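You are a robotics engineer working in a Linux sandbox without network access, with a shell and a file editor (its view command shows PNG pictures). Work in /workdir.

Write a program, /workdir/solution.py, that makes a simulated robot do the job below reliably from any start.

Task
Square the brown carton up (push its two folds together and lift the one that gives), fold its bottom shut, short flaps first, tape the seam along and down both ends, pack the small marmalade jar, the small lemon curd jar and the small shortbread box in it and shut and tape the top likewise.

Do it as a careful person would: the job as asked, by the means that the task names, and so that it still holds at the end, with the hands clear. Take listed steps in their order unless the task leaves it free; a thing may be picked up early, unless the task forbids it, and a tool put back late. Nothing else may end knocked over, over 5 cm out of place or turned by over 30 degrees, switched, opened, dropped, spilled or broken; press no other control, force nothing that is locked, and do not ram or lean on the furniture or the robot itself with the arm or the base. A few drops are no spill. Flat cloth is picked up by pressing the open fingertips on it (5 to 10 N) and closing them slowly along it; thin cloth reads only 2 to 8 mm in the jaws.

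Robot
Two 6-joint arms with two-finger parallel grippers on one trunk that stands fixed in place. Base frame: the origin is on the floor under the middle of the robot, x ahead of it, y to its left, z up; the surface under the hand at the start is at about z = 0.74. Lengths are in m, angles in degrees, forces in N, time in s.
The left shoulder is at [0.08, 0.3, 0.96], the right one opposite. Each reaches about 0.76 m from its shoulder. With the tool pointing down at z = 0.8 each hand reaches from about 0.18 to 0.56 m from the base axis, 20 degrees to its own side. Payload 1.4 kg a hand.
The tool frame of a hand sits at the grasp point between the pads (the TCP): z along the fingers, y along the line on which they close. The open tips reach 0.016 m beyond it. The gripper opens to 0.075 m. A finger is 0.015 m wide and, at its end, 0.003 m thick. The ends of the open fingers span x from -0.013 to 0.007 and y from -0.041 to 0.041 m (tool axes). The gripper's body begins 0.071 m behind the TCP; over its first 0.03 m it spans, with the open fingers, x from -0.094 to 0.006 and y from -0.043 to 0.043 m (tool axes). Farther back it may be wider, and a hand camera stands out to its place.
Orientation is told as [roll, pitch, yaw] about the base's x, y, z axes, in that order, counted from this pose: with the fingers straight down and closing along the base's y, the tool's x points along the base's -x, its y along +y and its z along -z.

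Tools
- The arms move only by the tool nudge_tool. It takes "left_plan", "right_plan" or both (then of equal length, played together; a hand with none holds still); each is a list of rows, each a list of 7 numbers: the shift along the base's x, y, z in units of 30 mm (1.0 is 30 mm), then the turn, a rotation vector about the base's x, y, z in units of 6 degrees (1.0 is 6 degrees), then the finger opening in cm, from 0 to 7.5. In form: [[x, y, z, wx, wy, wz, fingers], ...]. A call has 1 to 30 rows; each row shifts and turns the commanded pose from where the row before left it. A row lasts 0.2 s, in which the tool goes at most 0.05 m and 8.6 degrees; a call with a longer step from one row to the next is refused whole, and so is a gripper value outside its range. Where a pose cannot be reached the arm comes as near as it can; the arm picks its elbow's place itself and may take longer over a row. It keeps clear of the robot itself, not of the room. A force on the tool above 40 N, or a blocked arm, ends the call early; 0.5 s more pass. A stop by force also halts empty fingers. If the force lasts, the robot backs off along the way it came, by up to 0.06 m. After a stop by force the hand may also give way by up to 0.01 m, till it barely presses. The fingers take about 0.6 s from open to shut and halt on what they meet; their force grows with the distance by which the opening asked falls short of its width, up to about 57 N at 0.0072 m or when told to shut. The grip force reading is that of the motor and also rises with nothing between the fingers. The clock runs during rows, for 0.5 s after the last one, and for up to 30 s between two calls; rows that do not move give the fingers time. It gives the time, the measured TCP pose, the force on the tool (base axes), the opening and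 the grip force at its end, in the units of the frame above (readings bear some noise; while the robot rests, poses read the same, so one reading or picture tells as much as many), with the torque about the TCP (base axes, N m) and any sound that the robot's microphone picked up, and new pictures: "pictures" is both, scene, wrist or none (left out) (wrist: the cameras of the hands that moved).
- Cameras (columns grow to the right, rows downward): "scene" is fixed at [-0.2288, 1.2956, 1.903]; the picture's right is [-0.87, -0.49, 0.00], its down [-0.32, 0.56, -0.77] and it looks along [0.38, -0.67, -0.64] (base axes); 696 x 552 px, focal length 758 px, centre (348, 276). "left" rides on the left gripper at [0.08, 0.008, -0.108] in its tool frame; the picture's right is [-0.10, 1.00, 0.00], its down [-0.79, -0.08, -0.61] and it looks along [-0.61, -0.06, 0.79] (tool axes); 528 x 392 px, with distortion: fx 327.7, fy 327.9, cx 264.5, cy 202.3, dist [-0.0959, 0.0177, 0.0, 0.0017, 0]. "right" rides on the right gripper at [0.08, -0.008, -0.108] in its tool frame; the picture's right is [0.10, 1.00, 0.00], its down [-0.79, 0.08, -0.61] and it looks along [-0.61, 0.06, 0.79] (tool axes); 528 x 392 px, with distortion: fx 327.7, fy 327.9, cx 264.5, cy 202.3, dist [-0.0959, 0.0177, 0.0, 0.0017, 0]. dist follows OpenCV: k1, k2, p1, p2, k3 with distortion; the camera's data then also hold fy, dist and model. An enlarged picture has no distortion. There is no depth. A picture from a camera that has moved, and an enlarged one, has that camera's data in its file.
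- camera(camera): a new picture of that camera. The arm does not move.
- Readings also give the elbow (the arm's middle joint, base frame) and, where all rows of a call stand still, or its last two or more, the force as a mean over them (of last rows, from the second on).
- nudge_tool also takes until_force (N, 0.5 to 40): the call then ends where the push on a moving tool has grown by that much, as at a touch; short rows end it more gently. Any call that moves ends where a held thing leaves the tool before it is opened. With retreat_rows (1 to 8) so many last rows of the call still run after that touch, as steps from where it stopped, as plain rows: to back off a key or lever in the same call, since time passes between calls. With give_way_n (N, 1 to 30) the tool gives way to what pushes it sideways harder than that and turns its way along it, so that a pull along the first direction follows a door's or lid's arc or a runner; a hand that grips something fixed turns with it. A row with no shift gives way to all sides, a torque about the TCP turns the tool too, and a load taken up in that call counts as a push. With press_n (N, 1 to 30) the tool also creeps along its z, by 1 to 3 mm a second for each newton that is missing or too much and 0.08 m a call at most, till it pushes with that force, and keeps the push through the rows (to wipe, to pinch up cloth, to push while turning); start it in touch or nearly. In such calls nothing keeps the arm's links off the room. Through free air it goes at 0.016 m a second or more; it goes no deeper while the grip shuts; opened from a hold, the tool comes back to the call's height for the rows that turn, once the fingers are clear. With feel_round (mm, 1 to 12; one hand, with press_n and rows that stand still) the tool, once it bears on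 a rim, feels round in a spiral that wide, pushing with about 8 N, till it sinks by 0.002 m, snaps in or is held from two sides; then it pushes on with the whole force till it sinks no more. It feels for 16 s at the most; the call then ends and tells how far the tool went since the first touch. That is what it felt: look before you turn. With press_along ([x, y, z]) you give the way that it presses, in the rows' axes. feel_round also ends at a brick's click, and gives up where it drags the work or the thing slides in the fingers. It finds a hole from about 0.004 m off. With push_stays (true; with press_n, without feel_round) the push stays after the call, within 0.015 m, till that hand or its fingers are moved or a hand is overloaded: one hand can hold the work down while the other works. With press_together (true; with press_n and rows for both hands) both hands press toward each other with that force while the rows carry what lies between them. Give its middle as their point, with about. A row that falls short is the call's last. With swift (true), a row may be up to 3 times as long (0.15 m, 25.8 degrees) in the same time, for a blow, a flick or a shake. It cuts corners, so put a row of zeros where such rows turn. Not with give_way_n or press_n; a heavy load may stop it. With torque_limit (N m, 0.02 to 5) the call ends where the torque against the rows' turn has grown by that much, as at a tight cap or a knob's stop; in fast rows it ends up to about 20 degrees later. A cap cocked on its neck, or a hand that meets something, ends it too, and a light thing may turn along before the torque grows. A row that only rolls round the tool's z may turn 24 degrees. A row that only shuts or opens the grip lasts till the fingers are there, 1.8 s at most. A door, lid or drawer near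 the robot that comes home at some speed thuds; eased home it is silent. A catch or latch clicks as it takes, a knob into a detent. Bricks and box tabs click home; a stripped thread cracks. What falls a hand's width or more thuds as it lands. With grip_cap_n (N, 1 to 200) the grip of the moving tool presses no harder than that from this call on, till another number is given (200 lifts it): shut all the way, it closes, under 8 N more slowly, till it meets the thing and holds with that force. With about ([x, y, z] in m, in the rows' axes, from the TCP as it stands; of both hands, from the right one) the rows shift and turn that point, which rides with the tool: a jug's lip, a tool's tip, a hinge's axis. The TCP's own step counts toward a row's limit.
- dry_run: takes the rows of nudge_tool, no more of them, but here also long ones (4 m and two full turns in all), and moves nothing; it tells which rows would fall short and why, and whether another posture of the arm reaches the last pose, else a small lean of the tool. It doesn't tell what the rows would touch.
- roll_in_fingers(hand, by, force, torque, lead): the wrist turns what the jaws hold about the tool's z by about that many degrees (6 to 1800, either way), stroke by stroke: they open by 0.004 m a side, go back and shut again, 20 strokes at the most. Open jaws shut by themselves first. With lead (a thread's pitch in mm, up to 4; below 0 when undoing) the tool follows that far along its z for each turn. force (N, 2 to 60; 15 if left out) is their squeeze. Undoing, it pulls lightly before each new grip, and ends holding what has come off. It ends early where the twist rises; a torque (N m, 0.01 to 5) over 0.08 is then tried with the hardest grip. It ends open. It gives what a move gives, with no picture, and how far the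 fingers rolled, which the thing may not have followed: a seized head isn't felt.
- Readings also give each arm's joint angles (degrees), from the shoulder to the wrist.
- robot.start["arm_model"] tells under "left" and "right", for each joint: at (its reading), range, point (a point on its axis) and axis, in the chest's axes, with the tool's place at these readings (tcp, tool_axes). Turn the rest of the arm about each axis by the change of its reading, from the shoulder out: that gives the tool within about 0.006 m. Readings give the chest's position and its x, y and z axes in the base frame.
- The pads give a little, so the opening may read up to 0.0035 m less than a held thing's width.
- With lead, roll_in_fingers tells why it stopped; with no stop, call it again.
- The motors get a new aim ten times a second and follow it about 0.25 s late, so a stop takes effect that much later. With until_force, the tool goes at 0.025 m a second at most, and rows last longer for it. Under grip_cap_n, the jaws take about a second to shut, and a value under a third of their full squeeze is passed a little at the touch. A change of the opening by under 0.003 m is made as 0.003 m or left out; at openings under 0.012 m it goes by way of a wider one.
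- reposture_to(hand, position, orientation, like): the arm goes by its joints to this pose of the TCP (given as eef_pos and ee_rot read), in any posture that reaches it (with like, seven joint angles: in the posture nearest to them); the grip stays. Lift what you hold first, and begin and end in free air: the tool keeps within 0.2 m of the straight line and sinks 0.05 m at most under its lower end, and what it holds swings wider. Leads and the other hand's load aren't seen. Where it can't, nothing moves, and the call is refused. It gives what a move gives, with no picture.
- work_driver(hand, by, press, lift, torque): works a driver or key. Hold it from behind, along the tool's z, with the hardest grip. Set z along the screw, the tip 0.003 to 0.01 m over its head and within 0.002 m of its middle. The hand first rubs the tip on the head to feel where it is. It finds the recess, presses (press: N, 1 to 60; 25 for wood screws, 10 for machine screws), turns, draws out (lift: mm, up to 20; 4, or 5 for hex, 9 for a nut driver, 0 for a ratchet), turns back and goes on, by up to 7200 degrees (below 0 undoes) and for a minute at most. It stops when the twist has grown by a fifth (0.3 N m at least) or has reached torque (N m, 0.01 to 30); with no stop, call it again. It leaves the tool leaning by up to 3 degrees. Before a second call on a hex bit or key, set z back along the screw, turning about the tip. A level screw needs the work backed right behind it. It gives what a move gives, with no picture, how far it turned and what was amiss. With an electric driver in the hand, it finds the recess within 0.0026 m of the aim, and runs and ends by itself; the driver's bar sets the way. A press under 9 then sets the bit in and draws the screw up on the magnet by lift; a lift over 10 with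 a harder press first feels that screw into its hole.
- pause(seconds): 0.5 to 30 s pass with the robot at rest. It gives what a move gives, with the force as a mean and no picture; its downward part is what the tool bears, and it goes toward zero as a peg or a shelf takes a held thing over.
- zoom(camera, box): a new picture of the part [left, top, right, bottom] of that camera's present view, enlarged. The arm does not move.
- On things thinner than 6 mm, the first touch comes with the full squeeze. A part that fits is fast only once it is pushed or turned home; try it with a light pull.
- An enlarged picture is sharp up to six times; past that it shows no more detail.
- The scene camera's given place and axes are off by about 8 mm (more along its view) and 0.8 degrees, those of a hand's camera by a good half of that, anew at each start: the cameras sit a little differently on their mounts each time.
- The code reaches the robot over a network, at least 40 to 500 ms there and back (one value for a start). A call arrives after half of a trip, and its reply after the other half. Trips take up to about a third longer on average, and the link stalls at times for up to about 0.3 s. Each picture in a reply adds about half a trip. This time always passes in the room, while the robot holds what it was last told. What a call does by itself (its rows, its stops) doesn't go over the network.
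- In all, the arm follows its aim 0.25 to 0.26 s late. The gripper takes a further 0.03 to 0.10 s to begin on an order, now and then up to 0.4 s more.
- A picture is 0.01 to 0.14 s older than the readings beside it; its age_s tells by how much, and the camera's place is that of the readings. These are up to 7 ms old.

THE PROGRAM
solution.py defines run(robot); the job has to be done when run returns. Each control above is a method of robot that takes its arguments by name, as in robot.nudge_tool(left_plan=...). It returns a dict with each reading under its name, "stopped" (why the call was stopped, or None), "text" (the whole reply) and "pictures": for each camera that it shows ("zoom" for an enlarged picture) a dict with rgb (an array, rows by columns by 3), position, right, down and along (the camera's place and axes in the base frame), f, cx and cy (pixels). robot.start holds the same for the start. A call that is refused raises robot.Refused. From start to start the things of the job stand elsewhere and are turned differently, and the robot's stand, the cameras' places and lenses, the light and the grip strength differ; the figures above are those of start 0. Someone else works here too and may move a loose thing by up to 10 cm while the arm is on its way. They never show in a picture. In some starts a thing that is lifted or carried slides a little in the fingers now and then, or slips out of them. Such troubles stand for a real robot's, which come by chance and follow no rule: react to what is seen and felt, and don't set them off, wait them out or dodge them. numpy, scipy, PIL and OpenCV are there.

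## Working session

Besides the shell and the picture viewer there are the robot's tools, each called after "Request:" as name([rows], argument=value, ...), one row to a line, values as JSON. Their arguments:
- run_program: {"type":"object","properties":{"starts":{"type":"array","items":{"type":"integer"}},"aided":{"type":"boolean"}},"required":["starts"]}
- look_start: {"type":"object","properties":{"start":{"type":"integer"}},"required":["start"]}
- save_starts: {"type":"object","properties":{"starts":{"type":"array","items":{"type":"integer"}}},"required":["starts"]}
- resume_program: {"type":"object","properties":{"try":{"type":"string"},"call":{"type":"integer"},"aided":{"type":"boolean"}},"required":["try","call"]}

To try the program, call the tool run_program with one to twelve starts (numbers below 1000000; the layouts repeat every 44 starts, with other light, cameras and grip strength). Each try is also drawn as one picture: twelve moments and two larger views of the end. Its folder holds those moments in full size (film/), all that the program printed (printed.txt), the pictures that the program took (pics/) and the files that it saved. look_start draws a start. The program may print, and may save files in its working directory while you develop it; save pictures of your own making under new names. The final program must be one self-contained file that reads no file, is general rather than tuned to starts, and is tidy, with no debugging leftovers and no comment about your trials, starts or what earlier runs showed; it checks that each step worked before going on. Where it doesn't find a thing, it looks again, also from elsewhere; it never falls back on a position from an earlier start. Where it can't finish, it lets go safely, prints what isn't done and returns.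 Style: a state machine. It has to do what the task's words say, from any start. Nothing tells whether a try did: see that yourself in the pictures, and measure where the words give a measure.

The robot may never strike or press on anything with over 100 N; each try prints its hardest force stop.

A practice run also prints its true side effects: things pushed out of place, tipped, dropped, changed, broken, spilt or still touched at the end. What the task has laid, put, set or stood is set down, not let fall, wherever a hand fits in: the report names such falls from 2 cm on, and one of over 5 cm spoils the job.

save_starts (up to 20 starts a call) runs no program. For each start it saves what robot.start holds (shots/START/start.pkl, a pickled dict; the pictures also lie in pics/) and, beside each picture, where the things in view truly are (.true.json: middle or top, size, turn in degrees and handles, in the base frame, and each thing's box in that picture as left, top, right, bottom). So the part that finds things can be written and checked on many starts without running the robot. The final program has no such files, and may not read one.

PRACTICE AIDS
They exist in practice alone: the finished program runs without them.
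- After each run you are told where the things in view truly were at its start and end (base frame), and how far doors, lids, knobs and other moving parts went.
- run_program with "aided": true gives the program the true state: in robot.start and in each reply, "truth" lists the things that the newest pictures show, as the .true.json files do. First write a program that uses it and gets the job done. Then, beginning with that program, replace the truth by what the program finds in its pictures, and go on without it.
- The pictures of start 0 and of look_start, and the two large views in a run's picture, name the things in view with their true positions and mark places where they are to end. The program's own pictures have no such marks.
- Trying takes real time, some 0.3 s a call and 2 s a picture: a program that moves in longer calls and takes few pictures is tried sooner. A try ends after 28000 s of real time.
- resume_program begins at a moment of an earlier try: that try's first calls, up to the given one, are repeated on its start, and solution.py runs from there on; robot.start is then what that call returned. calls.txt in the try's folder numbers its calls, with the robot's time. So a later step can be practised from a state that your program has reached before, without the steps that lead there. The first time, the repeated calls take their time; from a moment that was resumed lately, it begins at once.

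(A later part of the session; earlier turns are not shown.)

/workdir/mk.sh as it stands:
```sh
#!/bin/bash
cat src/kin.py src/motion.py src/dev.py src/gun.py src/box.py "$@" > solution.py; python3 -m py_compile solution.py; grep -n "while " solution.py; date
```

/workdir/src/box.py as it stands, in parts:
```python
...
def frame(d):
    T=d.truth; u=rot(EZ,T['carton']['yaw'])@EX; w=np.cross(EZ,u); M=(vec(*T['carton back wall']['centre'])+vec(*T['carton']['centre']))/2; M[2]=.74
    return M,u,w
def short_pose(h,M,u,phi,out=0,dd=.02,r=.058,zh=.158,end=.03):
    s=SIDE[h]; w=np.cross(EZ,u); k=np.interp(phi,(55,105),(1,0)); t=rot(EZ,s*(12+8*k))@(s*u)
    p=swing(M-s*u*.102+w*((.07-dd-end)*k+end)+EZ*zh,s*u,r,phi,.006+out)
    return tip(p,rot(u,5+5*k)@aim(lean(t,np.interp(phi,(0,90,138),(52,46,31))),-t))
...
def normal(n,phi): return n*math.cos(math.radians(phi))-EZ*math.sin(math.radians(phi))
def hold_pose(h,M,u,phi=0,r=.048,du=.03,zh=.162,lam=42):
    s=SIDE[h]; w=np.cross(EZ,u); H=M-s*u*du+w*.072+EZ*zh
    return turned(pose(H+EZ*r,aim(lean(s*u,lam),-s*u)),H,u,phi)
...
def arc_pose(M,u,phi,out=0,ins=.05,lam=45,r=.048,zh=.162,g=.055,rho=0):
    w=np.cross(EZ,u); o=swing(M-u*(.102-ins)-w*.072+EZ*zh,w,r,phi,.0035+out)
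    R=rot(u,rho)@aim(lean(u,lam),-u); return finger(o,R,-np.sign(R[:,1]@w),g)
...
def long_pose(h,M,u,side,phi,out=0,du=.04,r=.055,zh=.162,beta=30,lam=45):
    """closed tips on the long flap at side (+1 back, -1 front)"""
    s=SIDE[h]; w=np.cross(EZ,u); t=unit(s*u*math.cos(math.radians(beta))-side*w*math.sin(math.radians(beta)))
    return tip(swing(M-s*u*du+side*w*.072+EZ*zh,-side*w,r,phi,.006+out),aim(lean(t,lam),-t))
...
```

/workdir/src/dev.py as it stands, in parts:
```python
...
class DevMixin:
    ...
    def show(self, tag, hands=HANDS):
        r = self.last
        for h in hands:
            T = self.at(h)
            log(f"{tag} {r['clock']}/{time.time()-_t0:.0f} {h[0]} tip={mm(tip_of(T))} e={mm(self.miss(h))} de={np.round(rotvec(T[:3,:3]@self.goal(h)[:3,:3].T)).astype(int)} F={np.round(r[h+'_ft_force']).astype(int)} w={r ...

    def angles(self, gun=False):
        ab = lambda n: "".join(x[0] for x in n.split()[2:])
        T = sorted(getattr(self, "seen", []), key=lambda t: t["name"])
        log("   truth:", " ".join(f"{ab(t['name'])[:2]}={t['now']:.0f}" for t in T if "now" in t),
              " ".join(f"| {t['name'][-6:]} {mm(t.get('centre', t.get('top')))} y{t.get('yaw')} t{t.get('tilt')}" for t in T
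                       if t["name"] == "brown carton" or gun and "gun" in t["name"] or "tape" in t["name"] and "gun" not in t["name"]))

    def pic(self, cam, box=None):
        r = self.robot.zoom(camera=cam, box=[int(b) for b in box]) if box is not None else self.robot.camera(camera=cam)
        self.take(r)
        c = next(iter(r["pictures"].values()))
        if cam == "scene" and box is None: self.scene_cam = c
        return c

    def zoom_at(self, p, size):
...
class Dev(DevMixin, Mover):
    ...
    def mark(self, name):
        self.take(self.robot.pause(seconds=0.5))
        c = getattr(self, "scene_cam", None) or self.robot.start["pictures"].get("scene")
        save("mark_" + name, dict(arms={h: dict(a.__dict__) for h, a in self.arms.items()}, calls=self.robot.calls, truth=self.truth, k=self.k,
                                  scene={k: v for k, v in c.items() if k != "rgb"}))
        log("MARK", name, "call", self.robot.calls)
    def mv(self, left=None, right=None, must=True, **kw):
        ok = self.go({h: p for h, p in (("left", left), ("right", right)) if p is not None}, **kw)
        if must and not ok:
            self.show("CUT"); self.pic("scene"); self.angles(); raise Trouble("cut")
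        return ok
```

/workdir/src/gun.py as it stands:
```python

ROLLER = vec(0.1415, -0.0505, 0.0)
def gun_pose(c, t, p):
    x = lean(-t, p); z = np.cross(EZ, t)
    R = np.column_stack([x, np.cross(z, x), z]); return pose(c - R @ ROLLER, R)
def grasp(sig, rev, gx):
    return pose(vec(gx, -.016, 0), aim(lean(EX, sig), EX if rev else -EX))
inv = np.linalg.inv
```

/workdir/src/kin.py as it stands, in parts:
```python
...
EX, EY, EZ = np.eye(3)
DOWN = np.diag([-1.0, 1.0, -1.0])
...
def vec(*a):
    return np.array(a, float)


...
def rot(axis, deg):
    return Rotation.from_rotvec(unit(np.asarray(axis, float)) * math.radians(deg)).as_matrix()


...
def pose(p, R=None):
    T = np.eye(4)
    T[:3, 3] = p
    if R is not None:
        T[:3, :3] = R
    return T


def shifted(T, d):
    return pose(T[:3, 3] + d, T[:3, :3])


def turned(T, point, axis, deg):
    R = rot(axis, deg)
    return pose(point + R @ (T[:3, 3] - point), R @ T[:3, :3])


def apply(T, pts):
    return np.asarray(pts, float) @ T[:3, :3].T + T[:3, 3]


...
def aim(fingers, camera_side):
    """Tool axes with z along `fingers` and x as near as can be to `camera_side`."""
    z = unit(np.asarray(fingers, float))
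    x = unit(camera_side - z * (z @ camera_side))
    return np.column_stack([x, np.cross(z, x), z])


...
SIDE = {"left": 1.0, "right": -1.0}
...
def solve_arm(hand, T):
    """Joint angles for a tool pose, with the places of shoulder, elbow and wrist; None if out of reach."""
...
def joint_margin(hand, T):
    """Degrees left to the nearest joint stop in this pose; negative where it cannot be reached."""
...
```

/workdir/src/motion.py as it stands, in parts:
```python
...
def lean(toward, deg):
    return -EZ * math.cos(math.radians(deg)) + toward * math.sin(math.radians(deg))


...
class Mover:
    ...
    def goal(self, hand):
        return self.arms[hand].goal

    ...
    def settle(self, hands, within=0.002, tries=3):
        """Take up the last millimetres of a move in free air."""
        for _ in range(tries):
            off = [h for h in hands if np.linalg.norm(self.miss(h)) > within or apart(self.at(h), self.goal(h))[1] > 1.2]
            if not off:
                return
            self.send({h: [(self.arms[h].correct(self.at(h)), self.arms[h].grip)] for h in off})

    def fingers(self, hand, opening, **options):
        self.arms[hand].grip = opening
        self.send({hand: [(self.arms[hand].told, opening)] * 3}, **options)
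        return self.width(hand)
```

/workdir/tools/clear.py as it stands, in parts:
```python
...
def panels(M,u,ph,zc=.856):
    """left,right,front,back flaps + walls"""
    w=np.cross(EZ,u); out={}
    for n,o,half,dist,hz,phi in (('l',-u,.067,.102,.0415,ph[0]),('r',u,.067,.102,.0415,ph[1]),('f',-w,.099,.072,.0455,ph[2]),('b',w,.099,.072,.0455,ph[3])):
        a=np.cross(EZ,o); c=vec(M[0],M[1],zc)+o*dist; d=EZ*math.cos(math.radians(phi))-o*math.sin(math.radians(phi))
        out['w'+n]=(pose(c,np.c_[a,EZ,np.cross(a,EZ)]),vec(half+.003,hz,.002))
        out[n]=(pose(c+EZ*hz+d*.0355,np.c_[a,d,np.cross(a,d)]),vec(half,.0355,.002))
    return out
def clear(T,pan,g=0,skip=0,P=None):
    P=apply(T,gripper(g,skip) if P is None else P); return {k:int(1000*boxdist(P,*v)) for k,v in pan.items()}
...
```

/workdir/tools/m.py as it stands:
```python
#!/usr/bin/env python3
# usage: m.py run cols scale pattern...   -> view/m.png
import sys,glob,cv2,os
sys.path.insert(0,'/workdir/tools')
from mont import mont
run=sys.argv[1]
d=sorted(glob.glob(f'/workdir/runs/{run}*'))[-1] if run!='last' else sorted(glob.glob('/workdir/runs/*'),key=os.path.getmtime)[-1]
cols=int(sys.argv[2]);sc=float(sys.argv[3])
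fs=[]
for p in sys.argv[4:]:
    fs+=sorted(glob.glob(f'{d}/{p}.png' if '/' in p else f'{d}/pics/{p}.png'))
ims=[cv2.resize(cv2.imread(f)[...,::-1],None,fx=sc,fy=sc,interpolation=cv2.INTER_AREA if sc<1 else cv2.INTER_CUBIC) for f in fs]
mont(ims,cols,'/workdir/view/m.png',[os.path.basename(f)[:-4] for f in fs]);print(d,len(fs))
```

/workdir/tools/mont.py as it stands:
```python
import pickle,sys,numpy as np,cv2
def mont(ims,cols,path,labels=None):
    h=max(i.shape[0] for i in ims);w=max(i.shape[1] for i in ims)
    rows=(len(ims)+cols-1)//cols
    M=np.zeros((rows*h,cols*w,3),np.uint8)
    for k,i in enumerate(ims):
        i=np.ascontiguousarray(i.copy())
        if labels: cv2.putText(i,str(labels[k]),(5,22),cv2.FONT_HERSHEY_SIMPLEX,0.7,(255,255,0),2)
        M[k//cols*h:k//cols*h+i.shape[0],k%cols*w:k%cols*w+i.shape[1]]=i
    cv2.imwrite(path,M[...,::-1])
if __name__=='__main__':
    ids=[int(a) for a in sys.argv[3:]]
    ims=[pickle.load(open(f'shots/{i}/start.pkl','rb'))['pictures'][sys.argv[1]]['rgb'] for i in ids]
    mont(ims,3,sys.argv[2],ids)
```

```bash
cd /workdir && ./L | cut -c1-150; python3 tools/m.py last 4 0.5 '*zoom*'
```

```text
pre 71.2/19 l tip=[313 106 882] e=[ 4 -2  2] de=[-1 -1  1] F=[-7  4 -1] w=0.0
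pre 71.2/19 r tip=[446 -24 943] e=[2 4 8] de=[1 0 0] F=[-6 -5  3] w=2.7
   truth: bb=1 bt=0 bw=90 fb=0 ft=1 lb=0 lt=0 lw=90 rb=-0 rt=-0 rw=90 | carton [300  -7 859] y-86.0 t91
L100 77.6/35 l tip=[415  49 895] e=[1 3 1] de=[ 0 -1  0] F=[-7  4  2] w=0.0
L100 77.6/35 r tip=[446 -24 943] e=[2 4 8] de=[1 1 0] F=[-6 -4  4] w=2.7
   truth: bb=0 bt=1 bw=93 fb=0 ft=1 lb=93 lt=0 lw=87 rb=-0 rt=-0 rw=87 | carton [300   1 859] y-86.0 t90
MARK left call 51
free 89.2/52 l tip=[415 138 977] e=[3 1 2] de=[0 0 0] F=[ 0 -1 -4] w=0.0
free 89.2/52 r tip=[ 438 -189  962] e=[ 1  0 -3] de=[0 0 1] F=[-6 -1 -5] w=60.5
   truth: bb=0 bt=1 bw=94 fb=-0 lb=48 lt=0 lw=86 rb=-0 rt=-0 rw=86 | carton [300   3 856] y-86.0 t90
in 97.1/62 l tip=[326  79 888] e=[ 1 -7 -1] de=[-2  0  1] F=[1 1 7] w=61.5
in 97.1/62 r tip=[ 438 -190  963] e=[ 1 -1 -3] de=[0 0 0] F=[-6 -3 -4] w=60.5
   truth: bb=0 bt=1 bw=93 fb=-1 ft=1 lb=96 lt=0 lw=87 rb=-0 rt=-0 rw=87 | carton [300  -2 856] y-85.0 t90
135 98.4/65 l tip=[326  85 870] e=[ 1 -5  2] de=[-1  0  0] F=[-1 -1  8] w=41.8
135 98.4/65 r tip=[ 439 -191  963] e=[ 1 -1 -3] de=[0 0 0] F=[-6 -2 -4] w=60.5
   truth: bb=0 bt=1 bw=93 fb=-1 ft=1 lb=125 lt=0 lw=87 rb=-0 rt=-0 rw=87 | carton [301  -9 856] y-85.0 t90
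squeezed 101.0/70 l tip=[326  90 861] e=[  1 -10   6] de=[-2  0 -1] F=[ 7 -7  4] w=11.2
squeezed 101.0/70 r tip=[ 439 -191  963] e=[ 1 -1 -2] de=[0 0 0] F=[-6 -3 -2] w=60.5
   truth: bb=0 bt=1 bw=94 fb=-1 ft=1 lb=166 lt=0 lw=86 rb=-0 rt=-0 rw=86 | carton [303 -15 856] y-84.0 t90
out 103.7/75 l tip=[321 124 968] e=[-2 -2 -1] de=[-1  1  0] F=[ 0 -1 -5] w=60.2
out 103.7/75 r tip=[ 439 -191  964] e=[ 2 -1 -2] de=[0 0 0] F=[-4 -2 -3] w=60.5
   truth: bb=0 bw=93 fb=-1 ft=1 lb=101 lt=0 lw=87 rb=-0 rt=-0 rw=87 | carton [301  -9 856] y-85.0 t90
MARK over call 66
held 114.8/91 l tip=[443  55 938] e=[ 3 -1 -3] de=[0 0 0] F=[-3  2  7] w=2.7
held 114.8/91 r tip=[ 440 -191  965] e=[ 3 -1 -1] de=[ 0  0 -1] F=[-4 -2 -3] w=60.5
   truth: bb=1 bt=1 bw=93 fb=-1 ft=1 lb=99 lt=0 lw=87 rb=-0 rt=-0 rw=87 | carton [311  -9 856] y-85.0 t90
R98 122.5/107 l tip=[446  57 938] e=[ 6  1 -3] de=[ 0 -1  1] F=[-5  2  7] w=2.7
R98 122.5/107 r tip=[393 -40 905] e=[11 10  9] de=[ 2 -3  0] F=[-5 -1  2] w=0.0
   truth: bb=1 bt=3 bw=92 fb=-1 ft=-1 lb=90 lt=0 lw=88 rb=85 rt=-0 rw=88 | carton [314  -9 856] y-85.0 t90
MARK shorts call 76
twist 126.6/116 l tip=[417  55 928] e=[-6  1 -3] de=[0 2 0] F=[5 0 5] w=2.7
twist 126.6/116 r tip=[389 -43 902] e=[7 7 6] de=[ 1 -2  0] F=[-3 -2  2] w=0.0
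   truth: bb=41 bt=2 bw=91 fb=-1 ft=-0 lb=90 lt=0 lw=89 rb=87 rt=-0 rw=89 | carton [312 -10 856] y-86.0 t90
MARK twisted call 79
front0 132.0/127 l tip=[417  55 928] e=[-6  1 -3] de=[ 0  1 -1] F=[4 0 6] w=2.7
front0 132.0/127 r tip=[283 -54 956] e=[ 0  1 -1] de=[0 0 0] F=[-6 -1 -4] w=0.0
   truth: bb=41 bt=2 bw=91 fb=-1 ft=-0 lb=90 lt=0 lw=89 rb=87 rt=-0 rw=89 | carton [312 -10 856] y-86.0 t90
front45 134.8/135 l tip=[426  63 929] e=[ 3  8 -2] de=[2 0 2] F=[4 0 4] w=2.7
front45 134.8/135 r tip=[341 -44 941] e=[-8  5 -4] de=[1 1 1] F=[-12  -3   0] w=0.0
   truth: bb=43 bt=2 bw=91 fb=11 ft=-1 lb=90 lt=0 lw=89 rb=87 rt=-0 rw=89 | carton [328  -8 858] y-82.0 t90
/workdir/runs/043_start17 12
```

View /workdir/view/m.png

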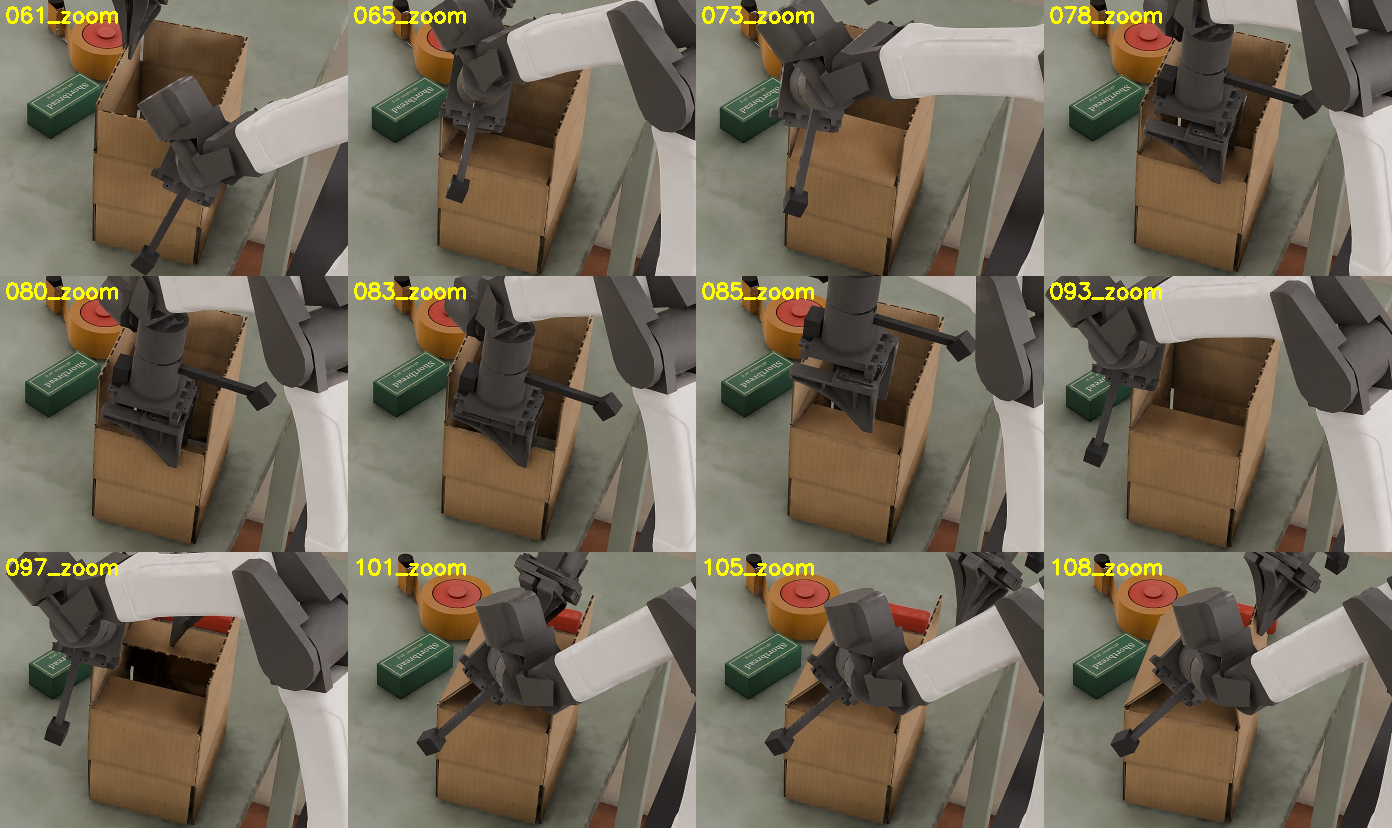

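```bash
cd /workdir && cat > /tmp/b1.py <<'E'
exec(open('/workdir/tools/clear.py').read())
M=vec(.37,0,.74); u=rot(EZ,-85)@EX
for du,lam in ((.07,55),(.075,62),(.08,68)):
  for th in (35,42,50):
    H=hold_pose('left',M,u,th,du=du,lam=lam); print(du,lam,th,int(joint_margin('left',H)),[clear(H,panels(M,u,(90,90,a,th)))['f'] for a in (0,11,20,30,45,60)],{k:v for k,v in clear(H,panels(M,u,(90,90,0,th))).items() if v<25 and k not in 'fb'})
E
python3 /tmp/b1.py; python3 tools/m.py last 2 1 '108*zoom*' '105*zoom*'
```

```text
0.07 55 35 38 [30, 20, 14, 8, 10, 19] {}
0.07 55 42 31 [13, 4, 0, 0, 5, 15] {}
0.07 55 50 25 [-1, -1, -1, -1, 0, 4] {'l': 21}
0.075 62 35 35 [30, 20, 14, 12, 16, 25] {}
0.075 62 42 29 [13, 4, 0, 5, 13, 17] {}
0.075 62 50 23 [0, -1, 0, 0, 1, 5] {'l': 22}
0.08 68 35 33 [31, 23, 20, 20, 24, 29] {}
0.08 68 42 28 [14, 10, 11, 15, 16, 19] {}
0.08 68 50 23 [2, 5, 3, 1, 3, 8] {'l': 23}
/workdir/runs/043_start17 2
```

View /workdir/view/m.png

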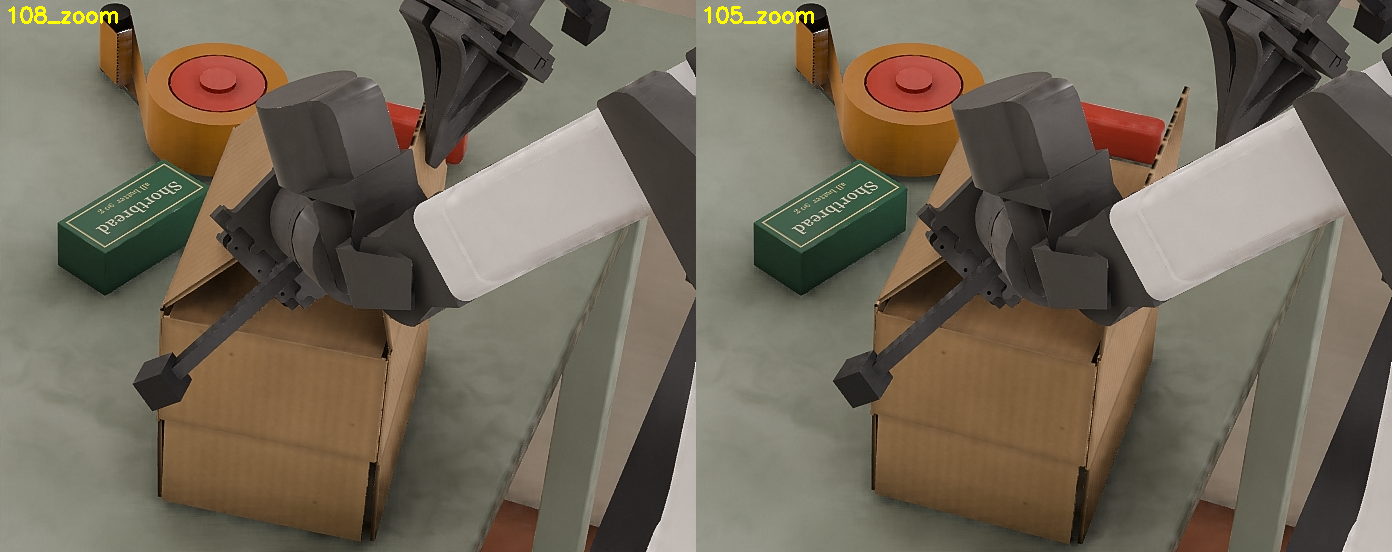

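```bash
cd /workdir
cat > exp/g7.py <<'E'
def run(robot):
    d=Dev(robot,('043','twisted')); l=['left']; r=['right']; M,u,w=frame(d)
    def look(tag): d.show(tag); d.zoom_at(M+EZ*.15,.45); d.angles()
    B=lambda phi,f=0,**k: (long_pose('right',M,u,1,phi,du=.05,beta=0,r=.05,**k),-EZ*f)
    G=d.goal('right')
    d.mv(right=[shifted(G,EZ*.03-w*.01),shifted(G,EZ*.085-w*.01+u*.01),shifted(B(45)[0],EZ*.045),shifted(B(45)[0],EZ*.015)],step=.03); d.settle(r,.003,1)
    d.mv(right=[B(45,1),B(52,3)],step=.01); look('taken')
    G=d.goal('left'); d.mv(left=G,grip=2.5,rest=2); d.mv(left=shifted(G,-u*.08+EZ*.02)); look('off')
    d.mv(right=[B(65,4),B(78,5),B(90,9)],step=.012); look('back90'); M,u,w=frame(d); d.mark('back')
    A=lambda *a,**k: arc_pose(M,u,*a,**k)
    d.mv(left=[(shifted(A(0,.02),-u*.06+EZ*.05),0*EZ,5.5),shifted(A(0,.02),EZ*.03),A(0,.015)],free=True); d.settle(l,.003,1)
    d.mv(left=[(A(a),normal(w,a)*(1+a/20)) for a in (0,15,30,45)],step=.012); look('A45')
    d.mv(left=[(A(a),normal(w,a)*(1+a/11)) for a in (60,75,90)],step=.012); look('A90')
    G=d.goal('right'); d.mv(right=[shifted(G,EZ*.03),pose(vec(.42,-.3,.95),aim(lean(EX,20),-EX))]); look('one'); d.k.update(zip('Muw',frame(d))); d.mark('shut')
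    if d.truth['carton front bottom flap']['now']<70: return
    g=d.truth['red tape gun']; G0=pose(vec(*g['centre']),rot(EZ,g['yaw']))
    N=grasp(0,0,-.08); V=grasp(15,1,-.045); a=d.arms['right']
    up=lambda T,z=0.08: shifted(T,EZ*z)
    d.mv(right=[up(G0@N,.15),up(G0@N,.05)],grip=6,free=True,step=.045,deg=8); d.settle(r,.003,1); d.mv(right=G0@N,step=0.02); d.fingers('right',0)
    a.load=4.5; a.load_point=apply(inv(N),vec(-.02,0,0)); G1=pose(vec(.40,-.375,.769),rot(EZ,-95))
    d.mv(right=[up(G0@N,.06),up(G1@N,.06),G1@N],step=0.02,deg=7); a.load=0; d.mv(right=G1@N); d.fingers('right',6)
    d.mv(right=up(G1@N,.08)); d.zoom_at(G1[:3,3],.5); d.angles(1)
    g=d.truth['red tape gun']; G1=pose(vec(*g['centre']),rot(EZ,g['yaw']))
    T=up(G1@V,.08); d.mv(right=[pose(T[:3,3],DOWN),T,up(G1@V,.05)],deg=8,free=True); d.settle(r); d.mv(right=G1@V,step=0.015); d.settle(r); d.fingers('right',0); d.show('rev',r)
    a.load=4.5; a.load_point=apply(inv(V),vec(-.02,0,0)); a.push_point=apply(inv(V),ROLLER)
    d.mv(right=up(G1@V,.12),step=0.02); d.pic('scene'); d.angles(1)
    d.k.update(V=V,G1=G1); d.mark('armed')
E
./mk.sh exp/g7.py
```

```text
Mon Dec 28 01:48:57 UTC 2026
```

Request:
resume_program(try="043_start17", call=79, aided=true)

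```text
start 17: the program ran to its end; ended at 154 s after 19 calls; force stops 0; side effects: gr carton front bottom is still touched; picture: runs/044_start17/film.png
truly, at the start (base frame, m): brown carton middle [0.421, 0.073, 0.742], turned -95.0 degrees; small marmalade jar middle [0.397, 0.376, 0.771], turned 36.0 degrees; brown carton inside top [0.382, 0.076, 0.813], turned -95.0 degrees; small lemon curd jar middle [0.524, 0.442, 0.771], turned 104.0 degrees; small shortbread box middle [0.574, -0.13, 0.76], turned 68.0 degrees; brown carton back bottom flap middle [0.329, -0.06, 0.751], turned to 0.0 degrees (shut 90.0, open 0.0); brown carton left bottom flap middle [0.346, 0.109, 0.748], turned to 0.0 degrees (shut 90.0, open 0.0); brown carton back wall middle [0.41, -0.067, 0.751], turned to 178.0 degrees (shut 90.0, open 0.0); brown carton front bottom flap middle [0.34, 0.079, 0.742], turned to 0.0 degrees (shut 90.0, open 0.0); brown carton left wall middle [0.424, 0.103, 0.748], turned to 2.0 degrees (shut 90.0, open 0.0); brown carton back top flap middle [0.491, -0.073, 0.751], turned to 0.0 degrees (shut 90.0, open 0.0); brown carton left top flap middle [0.501, 0.097, 0.748], turned to 0.0 degrees (shut 90.0, open 0.0); brown carton front top flap middle [0.502, 0.066, 0.742], turned to 0.0 degrees (shut 90.0, open 0.0); red tape gun middle [0.532, -0.289, 0.769], turned 3.0 degrees
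truly, at the end (base frame, m): brown carton middle [0.306, 0.029, 0.856], turned -113.0 degrees; small marmalade jar middle [0.397, 0.376, 0.771], turned 36.0 degrees; small lemon curd jar middle [0.524, 0.442, 0.771], turned 104.0 degrees; small shortbread box middle [0.574, -0.13, 0.76], turned 68.0 degrees; brown carton left bottom flap middle [0.401, 0.066, 0.898], turned to 90.0 degrees (shut 90.0, open 0.0); brown carton front bottom flap middle [0.306, 0.029, 0.938], turned to 0.6 degrees (shut 90.0, open 0.0); brown carton left wall middle [0.413, 0.099, 0.856], turned to 92.6 degrees (shut 90.0, open 0.0); brown carton back bottom flap middle [0.431, -0.016, 0.936], turned to 17.0 degrees (shut 90.0, open 0.0); brown carton right bottom flap middle [0.346, -0.057, 0.909], turned to 71.5 degrees (shut 90.0, open 0.0); brown carton back wall middle [0.441, -0.02, 0.856], turned to 87.4 degrees (shut 90.0, open 0.0); brown carton front top flap middle [0.303, 0.031, 0.775], turned to -4.8 degrees (shut 90.0, open 0.0); brown carton left top flap middle [0.413, 0.099, 0.779], turned to 0.0 degrees (shut 90.0, open 0.0); brown carton back top flap middle [0.44, -0.019, 0.775], turned to 2.3 degrees (shut 90.0, open 0.0); brown carton right top flap middle [0.335, -0.089, 0.779], turned to -0.0 degrees (shut 90.0, open 0.0); red tape gun middle [0.532, -0.289, 0.769], turned 3.0 degrees
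truly, parts that move: brown carton back bottom flap turns from 90 (shut) to 0 (open) degrees: 0 at the start, 0 to 41.5 on the way, 17 at the end; brown carton left bottom flap turns from 90 (shut) to 0 (open) degrees: 0 at the start, 0 to 165.9 on the way, 90 at the end; brown carton back wall turns from 90 (shut) to 0 (open) degrees: 178 at the start, 87.4 to 178 on the way, 87.4 at the end; brown carton front bottom flap turns from 90 (shut) to 0 (open) degrees: 0 at the start, -1.1 to 1.7 on the way, 0.6 at the end; brown carton left wall turns from 90 (shut) to 0 (open) degrees: 2 at the start, 2 to 92.6 on the way, 92.6 at the end; brown carton back top flap turns from 90 (shut) to 0 (open) degrees: 0 at the start, -1.3 to 4.7 on the way, 2.3 at the end; brown carton left top flap turns from 90 (shut) to 0 (open) degrees: 0 at the start, 0 to 0 on the way, 0 at the end; brown carton front top flap turns from 90 (shut) to 0 (open) degrees: 0 at the start, -4.8 to 1.8 on the way, -4.8 at the end
```

```bash
cd /workdir && ./L | cut -c1-190; python3 tools/m.py last 4 0.5 '*zoom*' '*scene*'
```

```text
taken 132.5/120 l tip=[417  55 928] e=[-6  1 -3] de=[ 0  1 -1] F=[3 0 6] w=2.4
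taken 132.5/120 r tip=[434 -51 935] e=[11  2 -2] de=[ 0 -2 -1] F=[12  2  4] w=0.0
   truth: bb=42 bt=2 bw=91 fb=-1 ft=-0 lb=90 lt=0 lw=89 rb=87 rt=-0 rw=89 | carton [313 -11 856] y-86.0 t90
off 135.6/128 l tip=[421 136 952] e=[4 2 1] de=[ 0 -1  0] F=[ 5 -2 -1] w=24.5
off 135.6/128 r tip=[434 -54 930] e=[10 -1 -7] de=[-1 -2 -1] F=[6 1 1] w=0.0
   truth: bb=19 bt=-0 bw=87 fb=-1 ft=1 lb=90 lt=0 lw=93 rb=73 rt=-0 rw=93 | carton [297  -3 856] y-91.0 t90
back90 137.3/132 l tip=[417 134 949] e=[-1  0 -1] de=[ 0  0 -1] F=[ 6 -2 -2] w=24.5
back90 137.3/132 r tip=[400 -74 876] e=[ -9 -19 -32] de=[-6  3 -2] F=[ 6 -1  3] w=0.0
   truth: bb=18 bt=-1 bw=87 fb=-1 ft=2 lb=90 lt=0 lw=93 rb=73 rt=-0 rw=93 | carton [266  12 856] y-100.0 t90
MARK back call 89
A45 145.4/150 l tip=[318  62 941] e=[-17   6   3] de=[0 4 0] F=[-14   7   5] w=55.1
A45 145.4/150 r tip=[411 -77 875] e=[  1 -23 -33] de=[-7  1 -3] F=[ 8 -4  3] w=0.0
   truth: bb=19 bt=5 bw=87 fb=1 ft=-4 lb=90 lt=0 lw=92 rb=73 rt=-0 rw=92 | carton [283  19 856] y-105.0 t90
A90 147.6/155 l tip=[335  63 902] e=[-16  10  -4] de=[2 5 0] F=[ 3  3 18] w=54.7
A90 147.6/155 r tip=[416 -79 875] e=[  7 -25 -33] de=[-7  0 -3] F=[ 6 -1  1] w=0.0
   truth: bb=18 bt=1 bw=88 fb=2 ft=-1 lb=90 lt=0 lw=92 rb=73 rt=-0 rw=92 | carton [302  31 856] y-112.0 t90
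one 152.8/167 l tip=[338  62 902] e=[-13   8  -4] de=[1 4 0] F=[ 2  2 17] w=54.7
one 152.8/167 r tip=[ 425 -298  935] e=[0 2 0] de=[0 0 0] F=[-9  1 -4] w=0.0
   truth: bb=17 bt=2 bw=87 fb=1 ft=-5 lb=90 lt=0 lw=93 rb=72 rt=-0 rw=93 | carton [306  30 856] y-113.0 t90
MARK shut call 98
/workdir/runs/044_start17 6
```

View /workdir/view/m.png

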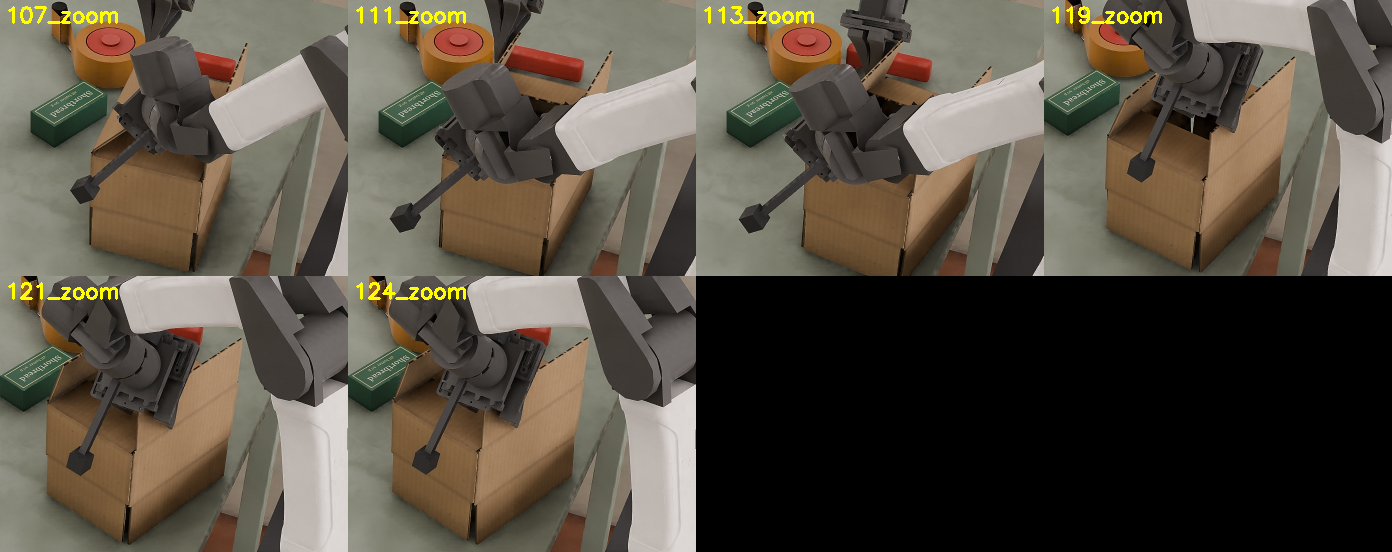

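```bash
cd /workdir && cat >> src/box.py <<'E'
def end_pose(h,M,u,side,phi=0,r=.05,du=.088,zh=.162,lam=78):
    """pinch on the end of the long flap at side (+1 back, -1 front)"""
    s=SIDE[h]; w=np.cross(EZ,u); H=M-s*u*du+side*w*.072+EZ*zh
    return turned(pose(H+EZ*r,aim(lean(s*u,lam),-s*u)),H,u,side*phi)
E
cat > /tmp/b1.py <<'E'
exec(open('/workdir/tools/clear.py').read())
for az,M in ((-85,vec(.37,0,.74)),(-72,vec(.37,-.05,.74))):
 u=rot(EZ,az)@EX
 for lam in (70,78,88):
  for side in (1,-1):
    o=[]
    for th in (0,40,60,75):
      H=end_pose('left',M,u,side,th,lam=lam); q=solve_arm('left',H)
      c=clear(H,panels(M,u,(90,90,0,th) if side>0 else (90,90,th,40)),.004); c.pop('b' if side>0 else 'f'); k=min(c,key=c.get)
      o.append((int(joint_margin('left',H)) if q else None,k,c[k]))
    print(az,lam,side,o,q and q[0].astype(int))
E
python3 /tmp/b1.py
```

```text
-85 70 1 [(22, 'wb', 38), (29, 'f', 25), (16, 'f', 2), (-1, 'l', 2)] [ 19  24 162 -89  44 -81]
-85 70 -1 [(28, 'wf', 38), (13, 'b', 21), (7, 'b', 0), (4, 'b', 0)] [ 10  45  93  79   6 -53]
-85 78 1 [(15, 'wb', 40), (24, 'l', 29), (18, 'l', 14), (-3, 'l', 2)] [ 15  27 159 -91  31 -80]
-85 78 -1 [(21, 'wf', 40), (10, 'b', 23), (5, 'b', 7), (2, 'l', 2)] [  9  28 128 -16   4  25]
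-85 88 1 [(9, 'wb', 42), (13, 'l', 27), (3, 'l', 13), (-7, 'l', 1)] [ 10  33 153 -95  17 -76]
-85 88 -1 [(12, 'wf', 42), (11, 'l', 27), (9, 'l', 13), (2, 'l', 1)] [  8  35 142 -85  11  72]
-72 70 1 [(39, 'wb', 38), (22, 'f', 25), (14, 'f', 2), (-5, 'l', 2)] [ 41  25 163 -93  79 -76]
-72 70 -1 [(23, 'wf', 38), (31, 'b', 21), (21, 'b', 0), (17, 'b', 0)] [ 19  29 139 -63  19  60]
-72 78 1 [(35, 'wb', 40), (20, 'l', 29), (8, 'l', 14), (-10, 'l', 2)] [ 36  28 162 -98  65 -76]
-72 78 -1 [(16, 'wf', 40), (24, 'b', 23), (22, 'b', 7), (7, 'l', 2)] [ 20  31 145 -80  26  69]
-72 88 1 [(22, 'wb', 42), (9, 'l', 27), (-3, 'l', 13), (-14, 'l', 1)] [  29   33  160 -102   49  -75]
-72 88 -1 [(9, 'wf', 42), (7, 'l', 27), (0, 'l', 13), (-7, 'l', 1)] [ 21  33 152 -95  37  74]
```

```bash
cd /workdir && python3 - <<'E'
s=open('exp/g7.py').read()
a=s.index("    d.mv(right=[B(65,4)")
s="""def run(robot):
    d=Dev(robot,('043','over')); l=['left']; r=['right']; M,u,w=frame(d)
    def look(tag): d.show(tag); d.zoom_at(M+EZ*.15,.45); d.angles()
    H=lambda a: end_pose('left',M,u,1,a,lam=74,du=.085)
    d.mv(left=[shifted(H(0),-H(0)[:3,2]*.07)],grip=5,free=True); d.settle(l,.003,1)
    d.mv(left=H(0),step=.02); d.fingers('left',0); d.mv(left=(H(0),-EZ*4)); look('held'); M,u,w=frame(d)
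    P=lambda h,phi,f=0,**k: (short_pose(h,M,u,phi,dd=.07,end=-.005,**k),f*normal(SIDE[h]*u,phi))
    d.mv(right=[shifted(P('right',0,out=.05)[0],EZ*.02),P('right',0,out=.02)],grip=0,free=True); d.settle(r,.003,1)
    d.mv(right=[P('right',0),P('right',15,1)]+[P('right',a,2+a/35) for a in (30,45,60,75,90,100)],step=.015); look('R98')
    d.mv(left=[(H(a),-EZ*5) for a in (15,30,42)],step=.012)
    B=lambda phi,f=0,**k: (long_pose('right',M,u,1,phi,du=.05,beta=0,r=.05,**k),-EZ*f)
    G=d.goal('right')
    d.mv(right=[shifted(G,EZ*.03-w*.015),shifted(G,EZ*.085-w*.015+u*.01),shifted(B(62)[0],EZ*.05)],step=.03)
    d.mv(left=[(H(a),-EZ*6) for a in (52,64)],step=.012); look('twist'); M,u,w=frame(d); d.mark('twisted')
    d.mv(right=[shifted(B(62)[0],EZ*.015)]); d.settle(r,.003,1)
    d.mv(right=[B(62,1),B(68,4)],step=.01); look('taken')
    G=d.goal('left'); d.mv(left=G,grip=1.5,rest=2); d.mv(left=shifted(G,-G[:3,2]*.06)); look('off')
"""+s[a:].replace("B(65,4),","")
open('exp/g7.py','w').write(s)
E
./mk.sh exp/g7.py
```

```text
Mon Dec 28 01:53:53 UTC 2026
```

Request:
resume_program(try="043_start17", call=66, aided=true)

```text
start 17: the program ran to its end; ended at 156 s after 33 calls; force stops 0; side effects: gr carton front bottom is still touched; picture: runs/045_start17/film.png
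truly, at the start (base frame, m): brown carton middle [0.421, 0.073, 0.742], turned -95.0 degrees; small marmalade jar middle [0.397, 0.376, 0.771], turned 36.0 degrees; brown carton inside top [0.382, 0.076, 0.813], turned -95.0 degrees; small lemon curd jar middle [0.524, 0.442, 0.771], turned 104.0 degrees; small shortbread box middle [0.574, -0.13, 0.76], turned 68.0 degrees; brown carton back bottom flap middle [0.329, -0.06, 0.751], turned to 0.0 degrees (shut 90.0, open 0.0); brown carton left bottom flap middle [0.346, 0.109, 0.748], turned to 0.0 degrees (shut 90.0, open 0.0); brown carton back wall middle [0.41, -0.067, 0.751], turned to 178.0 degrees (shut 90.0, open 0.0); brown carton front bottom flap middle [0.34, 0.079, 0.742], turned to 0.0 degrees (shut 90.0, open 0.0); brown carton left wall middle [0.424, 0.103, 0.748], turned to 2.0 degrees (shut 90.0, open 0.0); brown carton back top flap middle [0.491, -0.073, 0.751], turned to 0.0 degrees (shut 90.0, open 0.0); brown carton left top flap middle [0.501, 0.097, 0.748], turned to 0.0 degrees (shut 90.0, open 0.0); brown carton front top flap middle [0.502, 0.066, 0.742], turned to 0.0 degrees (shut 90.0, open 0.0); red tape gun middle [0.532, -0.289, 0.769], turned 3.0 degrees
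truly, at the end (base frame, m): brown carton middle [0.334, 0.041, 0.856], turned -97.0 degrees; small marmalade jar middle [0.397, 0.376, 0.771], turned 36.0 degrees; small lemon curd jar middle [0.524, 0.442, 0.771], turned 104.0 degrees; small shortbread box middle [0.574, -0.13, 0.76], turned 68.0 degrees; brown carton left bottom flap middle [0.415, 0.101, 0.898], turned to 90.0 degrees (shut 90.0, open 0.0); brown carton front bottom flap middle [0.336, 0.041, 0.938], turned to 3.0 degrees (shut 90.0, open 0.0); brown carton left wall middle [0.418, 0.136, 0.856], turned to 92.2 degrees (shut 90.0, open 0.0); brown carton back bottom flap middle [0.459, 0.032, 0.932], turned to 31.8 degrees (shut 90.0, open 0.0); brown carton right bottom flap middle [0.396, -0.031, 0.904], turned to 80.8 degrees (shut 90.0, open 0.0); brown carton back wall middle [0.477, 0.03, 0.856], turned to 87.8 degrees (shut 90.0, open 0.0); brown carton left top flap middle [0.418, 0.136, 0.779], turned to 0.0 degrees (shut 90.0, open 0.0); brown carton front top flap middle [0.334, 0.041, 0.775], turned to -0.6 degrees (shut 90.0, open 0.0); brown carton right wall middle [0.394, -0.066, 0.856], turned to 92.2 degrees (shut 90.0, open 0.0); brown carton back top flap middle [0.476, 0.03, 0.775], turned to 2.0 degrees (shut 90.0, open 0.0); brown carton right top flap middle [0.394, -0.066, 0.779], turned to -0.0 degrees (shut 90.0, open 0.0); red tape gun middle [0.532, -0.289, 0.769], turned 3.0 degrees
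truly, parts that move: brown carton back bottom flap turns from 90 (shut) to 0 (open) degrees: 0 at the start, 0 to 64.8 on the way, 31.8 at the end; brown carton left bottom flap turns from 90 (shut) to 0 (open) degrees: 0 at the start, 0 to 165.9 on the way, 90 at the end; brown carton back wall turns from 90 (shut) to 0 (open) degrees: 178 at the start, 87.4 to 178 on the way, 87.8 at the end; brown carton front bottom flap turns from 90 (shut) to 0 (open) degrees: 0 at the start, -1.2 to 3 on the way, 3 at the end; brown carton left wall turns from 90 (shut) to 0 (open) degrees: 2 at the start, 2 to 92.6 on the way, 92.2 at the end; brown carton back top flap turns from 90 (shut) to 0 (open) degrees: 0 at the start, -0.1 to 7.7 on the way, 2 at the end; brown carton left top flap turns from 90 (shut) to 0 (open) degrees: 0 at the start, 0 to 0 on the way, 0 at the end; brown carton front top flap turns from 90 (shut) to 0 (open) degrees: 0 at the start, -1.5 to 1.7 on the way, -0.6 at the end
```

```bash
cd /workdir && ./L | cut -c1-190; python3 tools/m.py last 4 0.5 '*zoom*' '*scene*'
```

```text
held 115.0/103 l tip=[440  68 945] e=[ 2 -1 -2] de=[0 0 1] F=[1 4 9] w=2.4
held 115.0/103 r tip=[ 440 -191  965] e=[ 3 -1 -1] de=[ 0  0 -1] F=[-5 -2 -3] w=60.5
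   truth: bb=2 bt=1 bw=93 fb=-1 ft=1 lb=101 lt=0 lw=87 rb=-0 rt=-0 rw=87 | carton [309 -10 859] y-85.0 t91
R98 122.7/126 l tip=[444  70 945] e=[ 5  1 -2] de=[0 0 1] F=[1 3 8] w=2.7
R98 122.7/126 r tip=[384 -51 890] e=[ 4 -1 -4] de=[-1  0 -1] F=[-4 -3  2] w=0.0
   truth: bb=1 bt=6 bw=93 fb=-1 ft=-2 lb=90 lt=0 lw=87 rb=104 rt=-0 rw=87 | carton [313  -9 856] y-84.0 t90
twist 129.5/147 l tip=[402  65 917] e=[-4 -1 -5] de=[ 0  1 -1] F=[ 0  3 10] w=2.4
twist 129.5/147 r tip=[415 -53 981] e=[-1  1  0] de=[0 0 0] F=[-11   0  -5] w=0.0
   truth: bb=64 bt=5 bw=92 fb=-1 ft=-0 lb=90 lt=0 lw=88 rb=89 rt=-0 rw=88 | carton [316 -10 856] y-86.0 t90
MARK twisted call 80
taken 134.1/160 l tip=[401  65 917] e=[-4 -1 -5] de=[ 1  0 -1] F=[1 2 8] w=2.4
taken 134.1/160 r tip=[423 -54 924] e=[ 4  1 -2] de=[ 0 -1  0] F=[6 2 4] w=0.0
   truth: bb=65 bt=5 bw=92 fb=-1 ft=-0 lb=90 lt=0 lw=88 rb=89 rt=-0 rw=88 | carton [316 -10 856] y-86.0 t90
off 137.0/167 l tip=[389 122 931] e=[4 1 2] de=[ 1 -1  1] F=[ 6 -2 -5] w=15.0
off 137.0/167 r tip=[427 -54 925] e=[ 7  1 -1] de=[ 1 -1 -1] F=[5 2 2] w=0.0
   truth: bb=46 bt=0 bw=88 fb=-1 ft=2 lb=90 lt=0 lw=92 rb=84 rt=-0 rw=92 | carton [289  21 856] y-84.0 t90
back90 138.5/171 l tip=[382 121 927] e=[-3 -1 -2] de=[ 0  0 -1] F=[ 3 -2 -2] w=14.6
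back90 138.5/171 r tip=[419 -54 910] e=[5 1 2] de=[ 1 -1 -1] F=[ 8 -1 11] w=0.0
   truth: bb=54 bt=0 bw=87 fb=-1 ft=2 lb=90 lt=0 lw=93 rb=85 rt=-0 rw=93 | carton [287  21 856] y-84.0 t90
MARK back call 90
A45 147.4/184 l tip=[352  85 937] e=[11  3 -2] de=[ 0 -3  0] F=[-8  1 -2] w=54.7
A45 147.4/184 r tip=[409 -65 891] e=[ -5 -10 -17] de=[-2  1 -1] F=[-1 -1  3] w=0.0
   truth: bb=33 bt=1 bw=88 fb=2 ft=0 lb=90 lt=0 lw=92 rb=81 rt=-0 rw=92 | carton [326  39 856] y-95.0 t90
A90 149.6/188 l tip=[354  94 901] e=[-3 10 -5] de=[2 0 0] F=[-1  1 15] w=54.4
A90 149.6/188 r tip=[409 -65 891] e=[ -5 -10 -17] de=[-3  1 -1] F=[ 1 -1  2] w=0.0
   truth: bb=32 bt=2 bw=88 fb=2 ft=-0 lb=90 lt=0 lw=92 rb=81 rt=-0 rw=92 | carton [334  41 856] y-97.0 t90
one 154.8/194 l tip=[356  93 900] e=[-2  9 -5] de=[2 0 0] F=[ 0  2 15] w=54.4
one 154.8/194 r tip=[ 426 -298  934] e=[ 1  2 -1] de=[0 0 0] F=[-10  -1  -5] w=0.0
   truth: bb=32 bt=2 bw=88 fb=3 ft=-0 lb=90 lt=0 lw=92 rb=81 rt=-0 rw=92 | carton [334  41 856] y-97.0 t90
MARK shut call 99
/workdir/runs/045_start17 9
```

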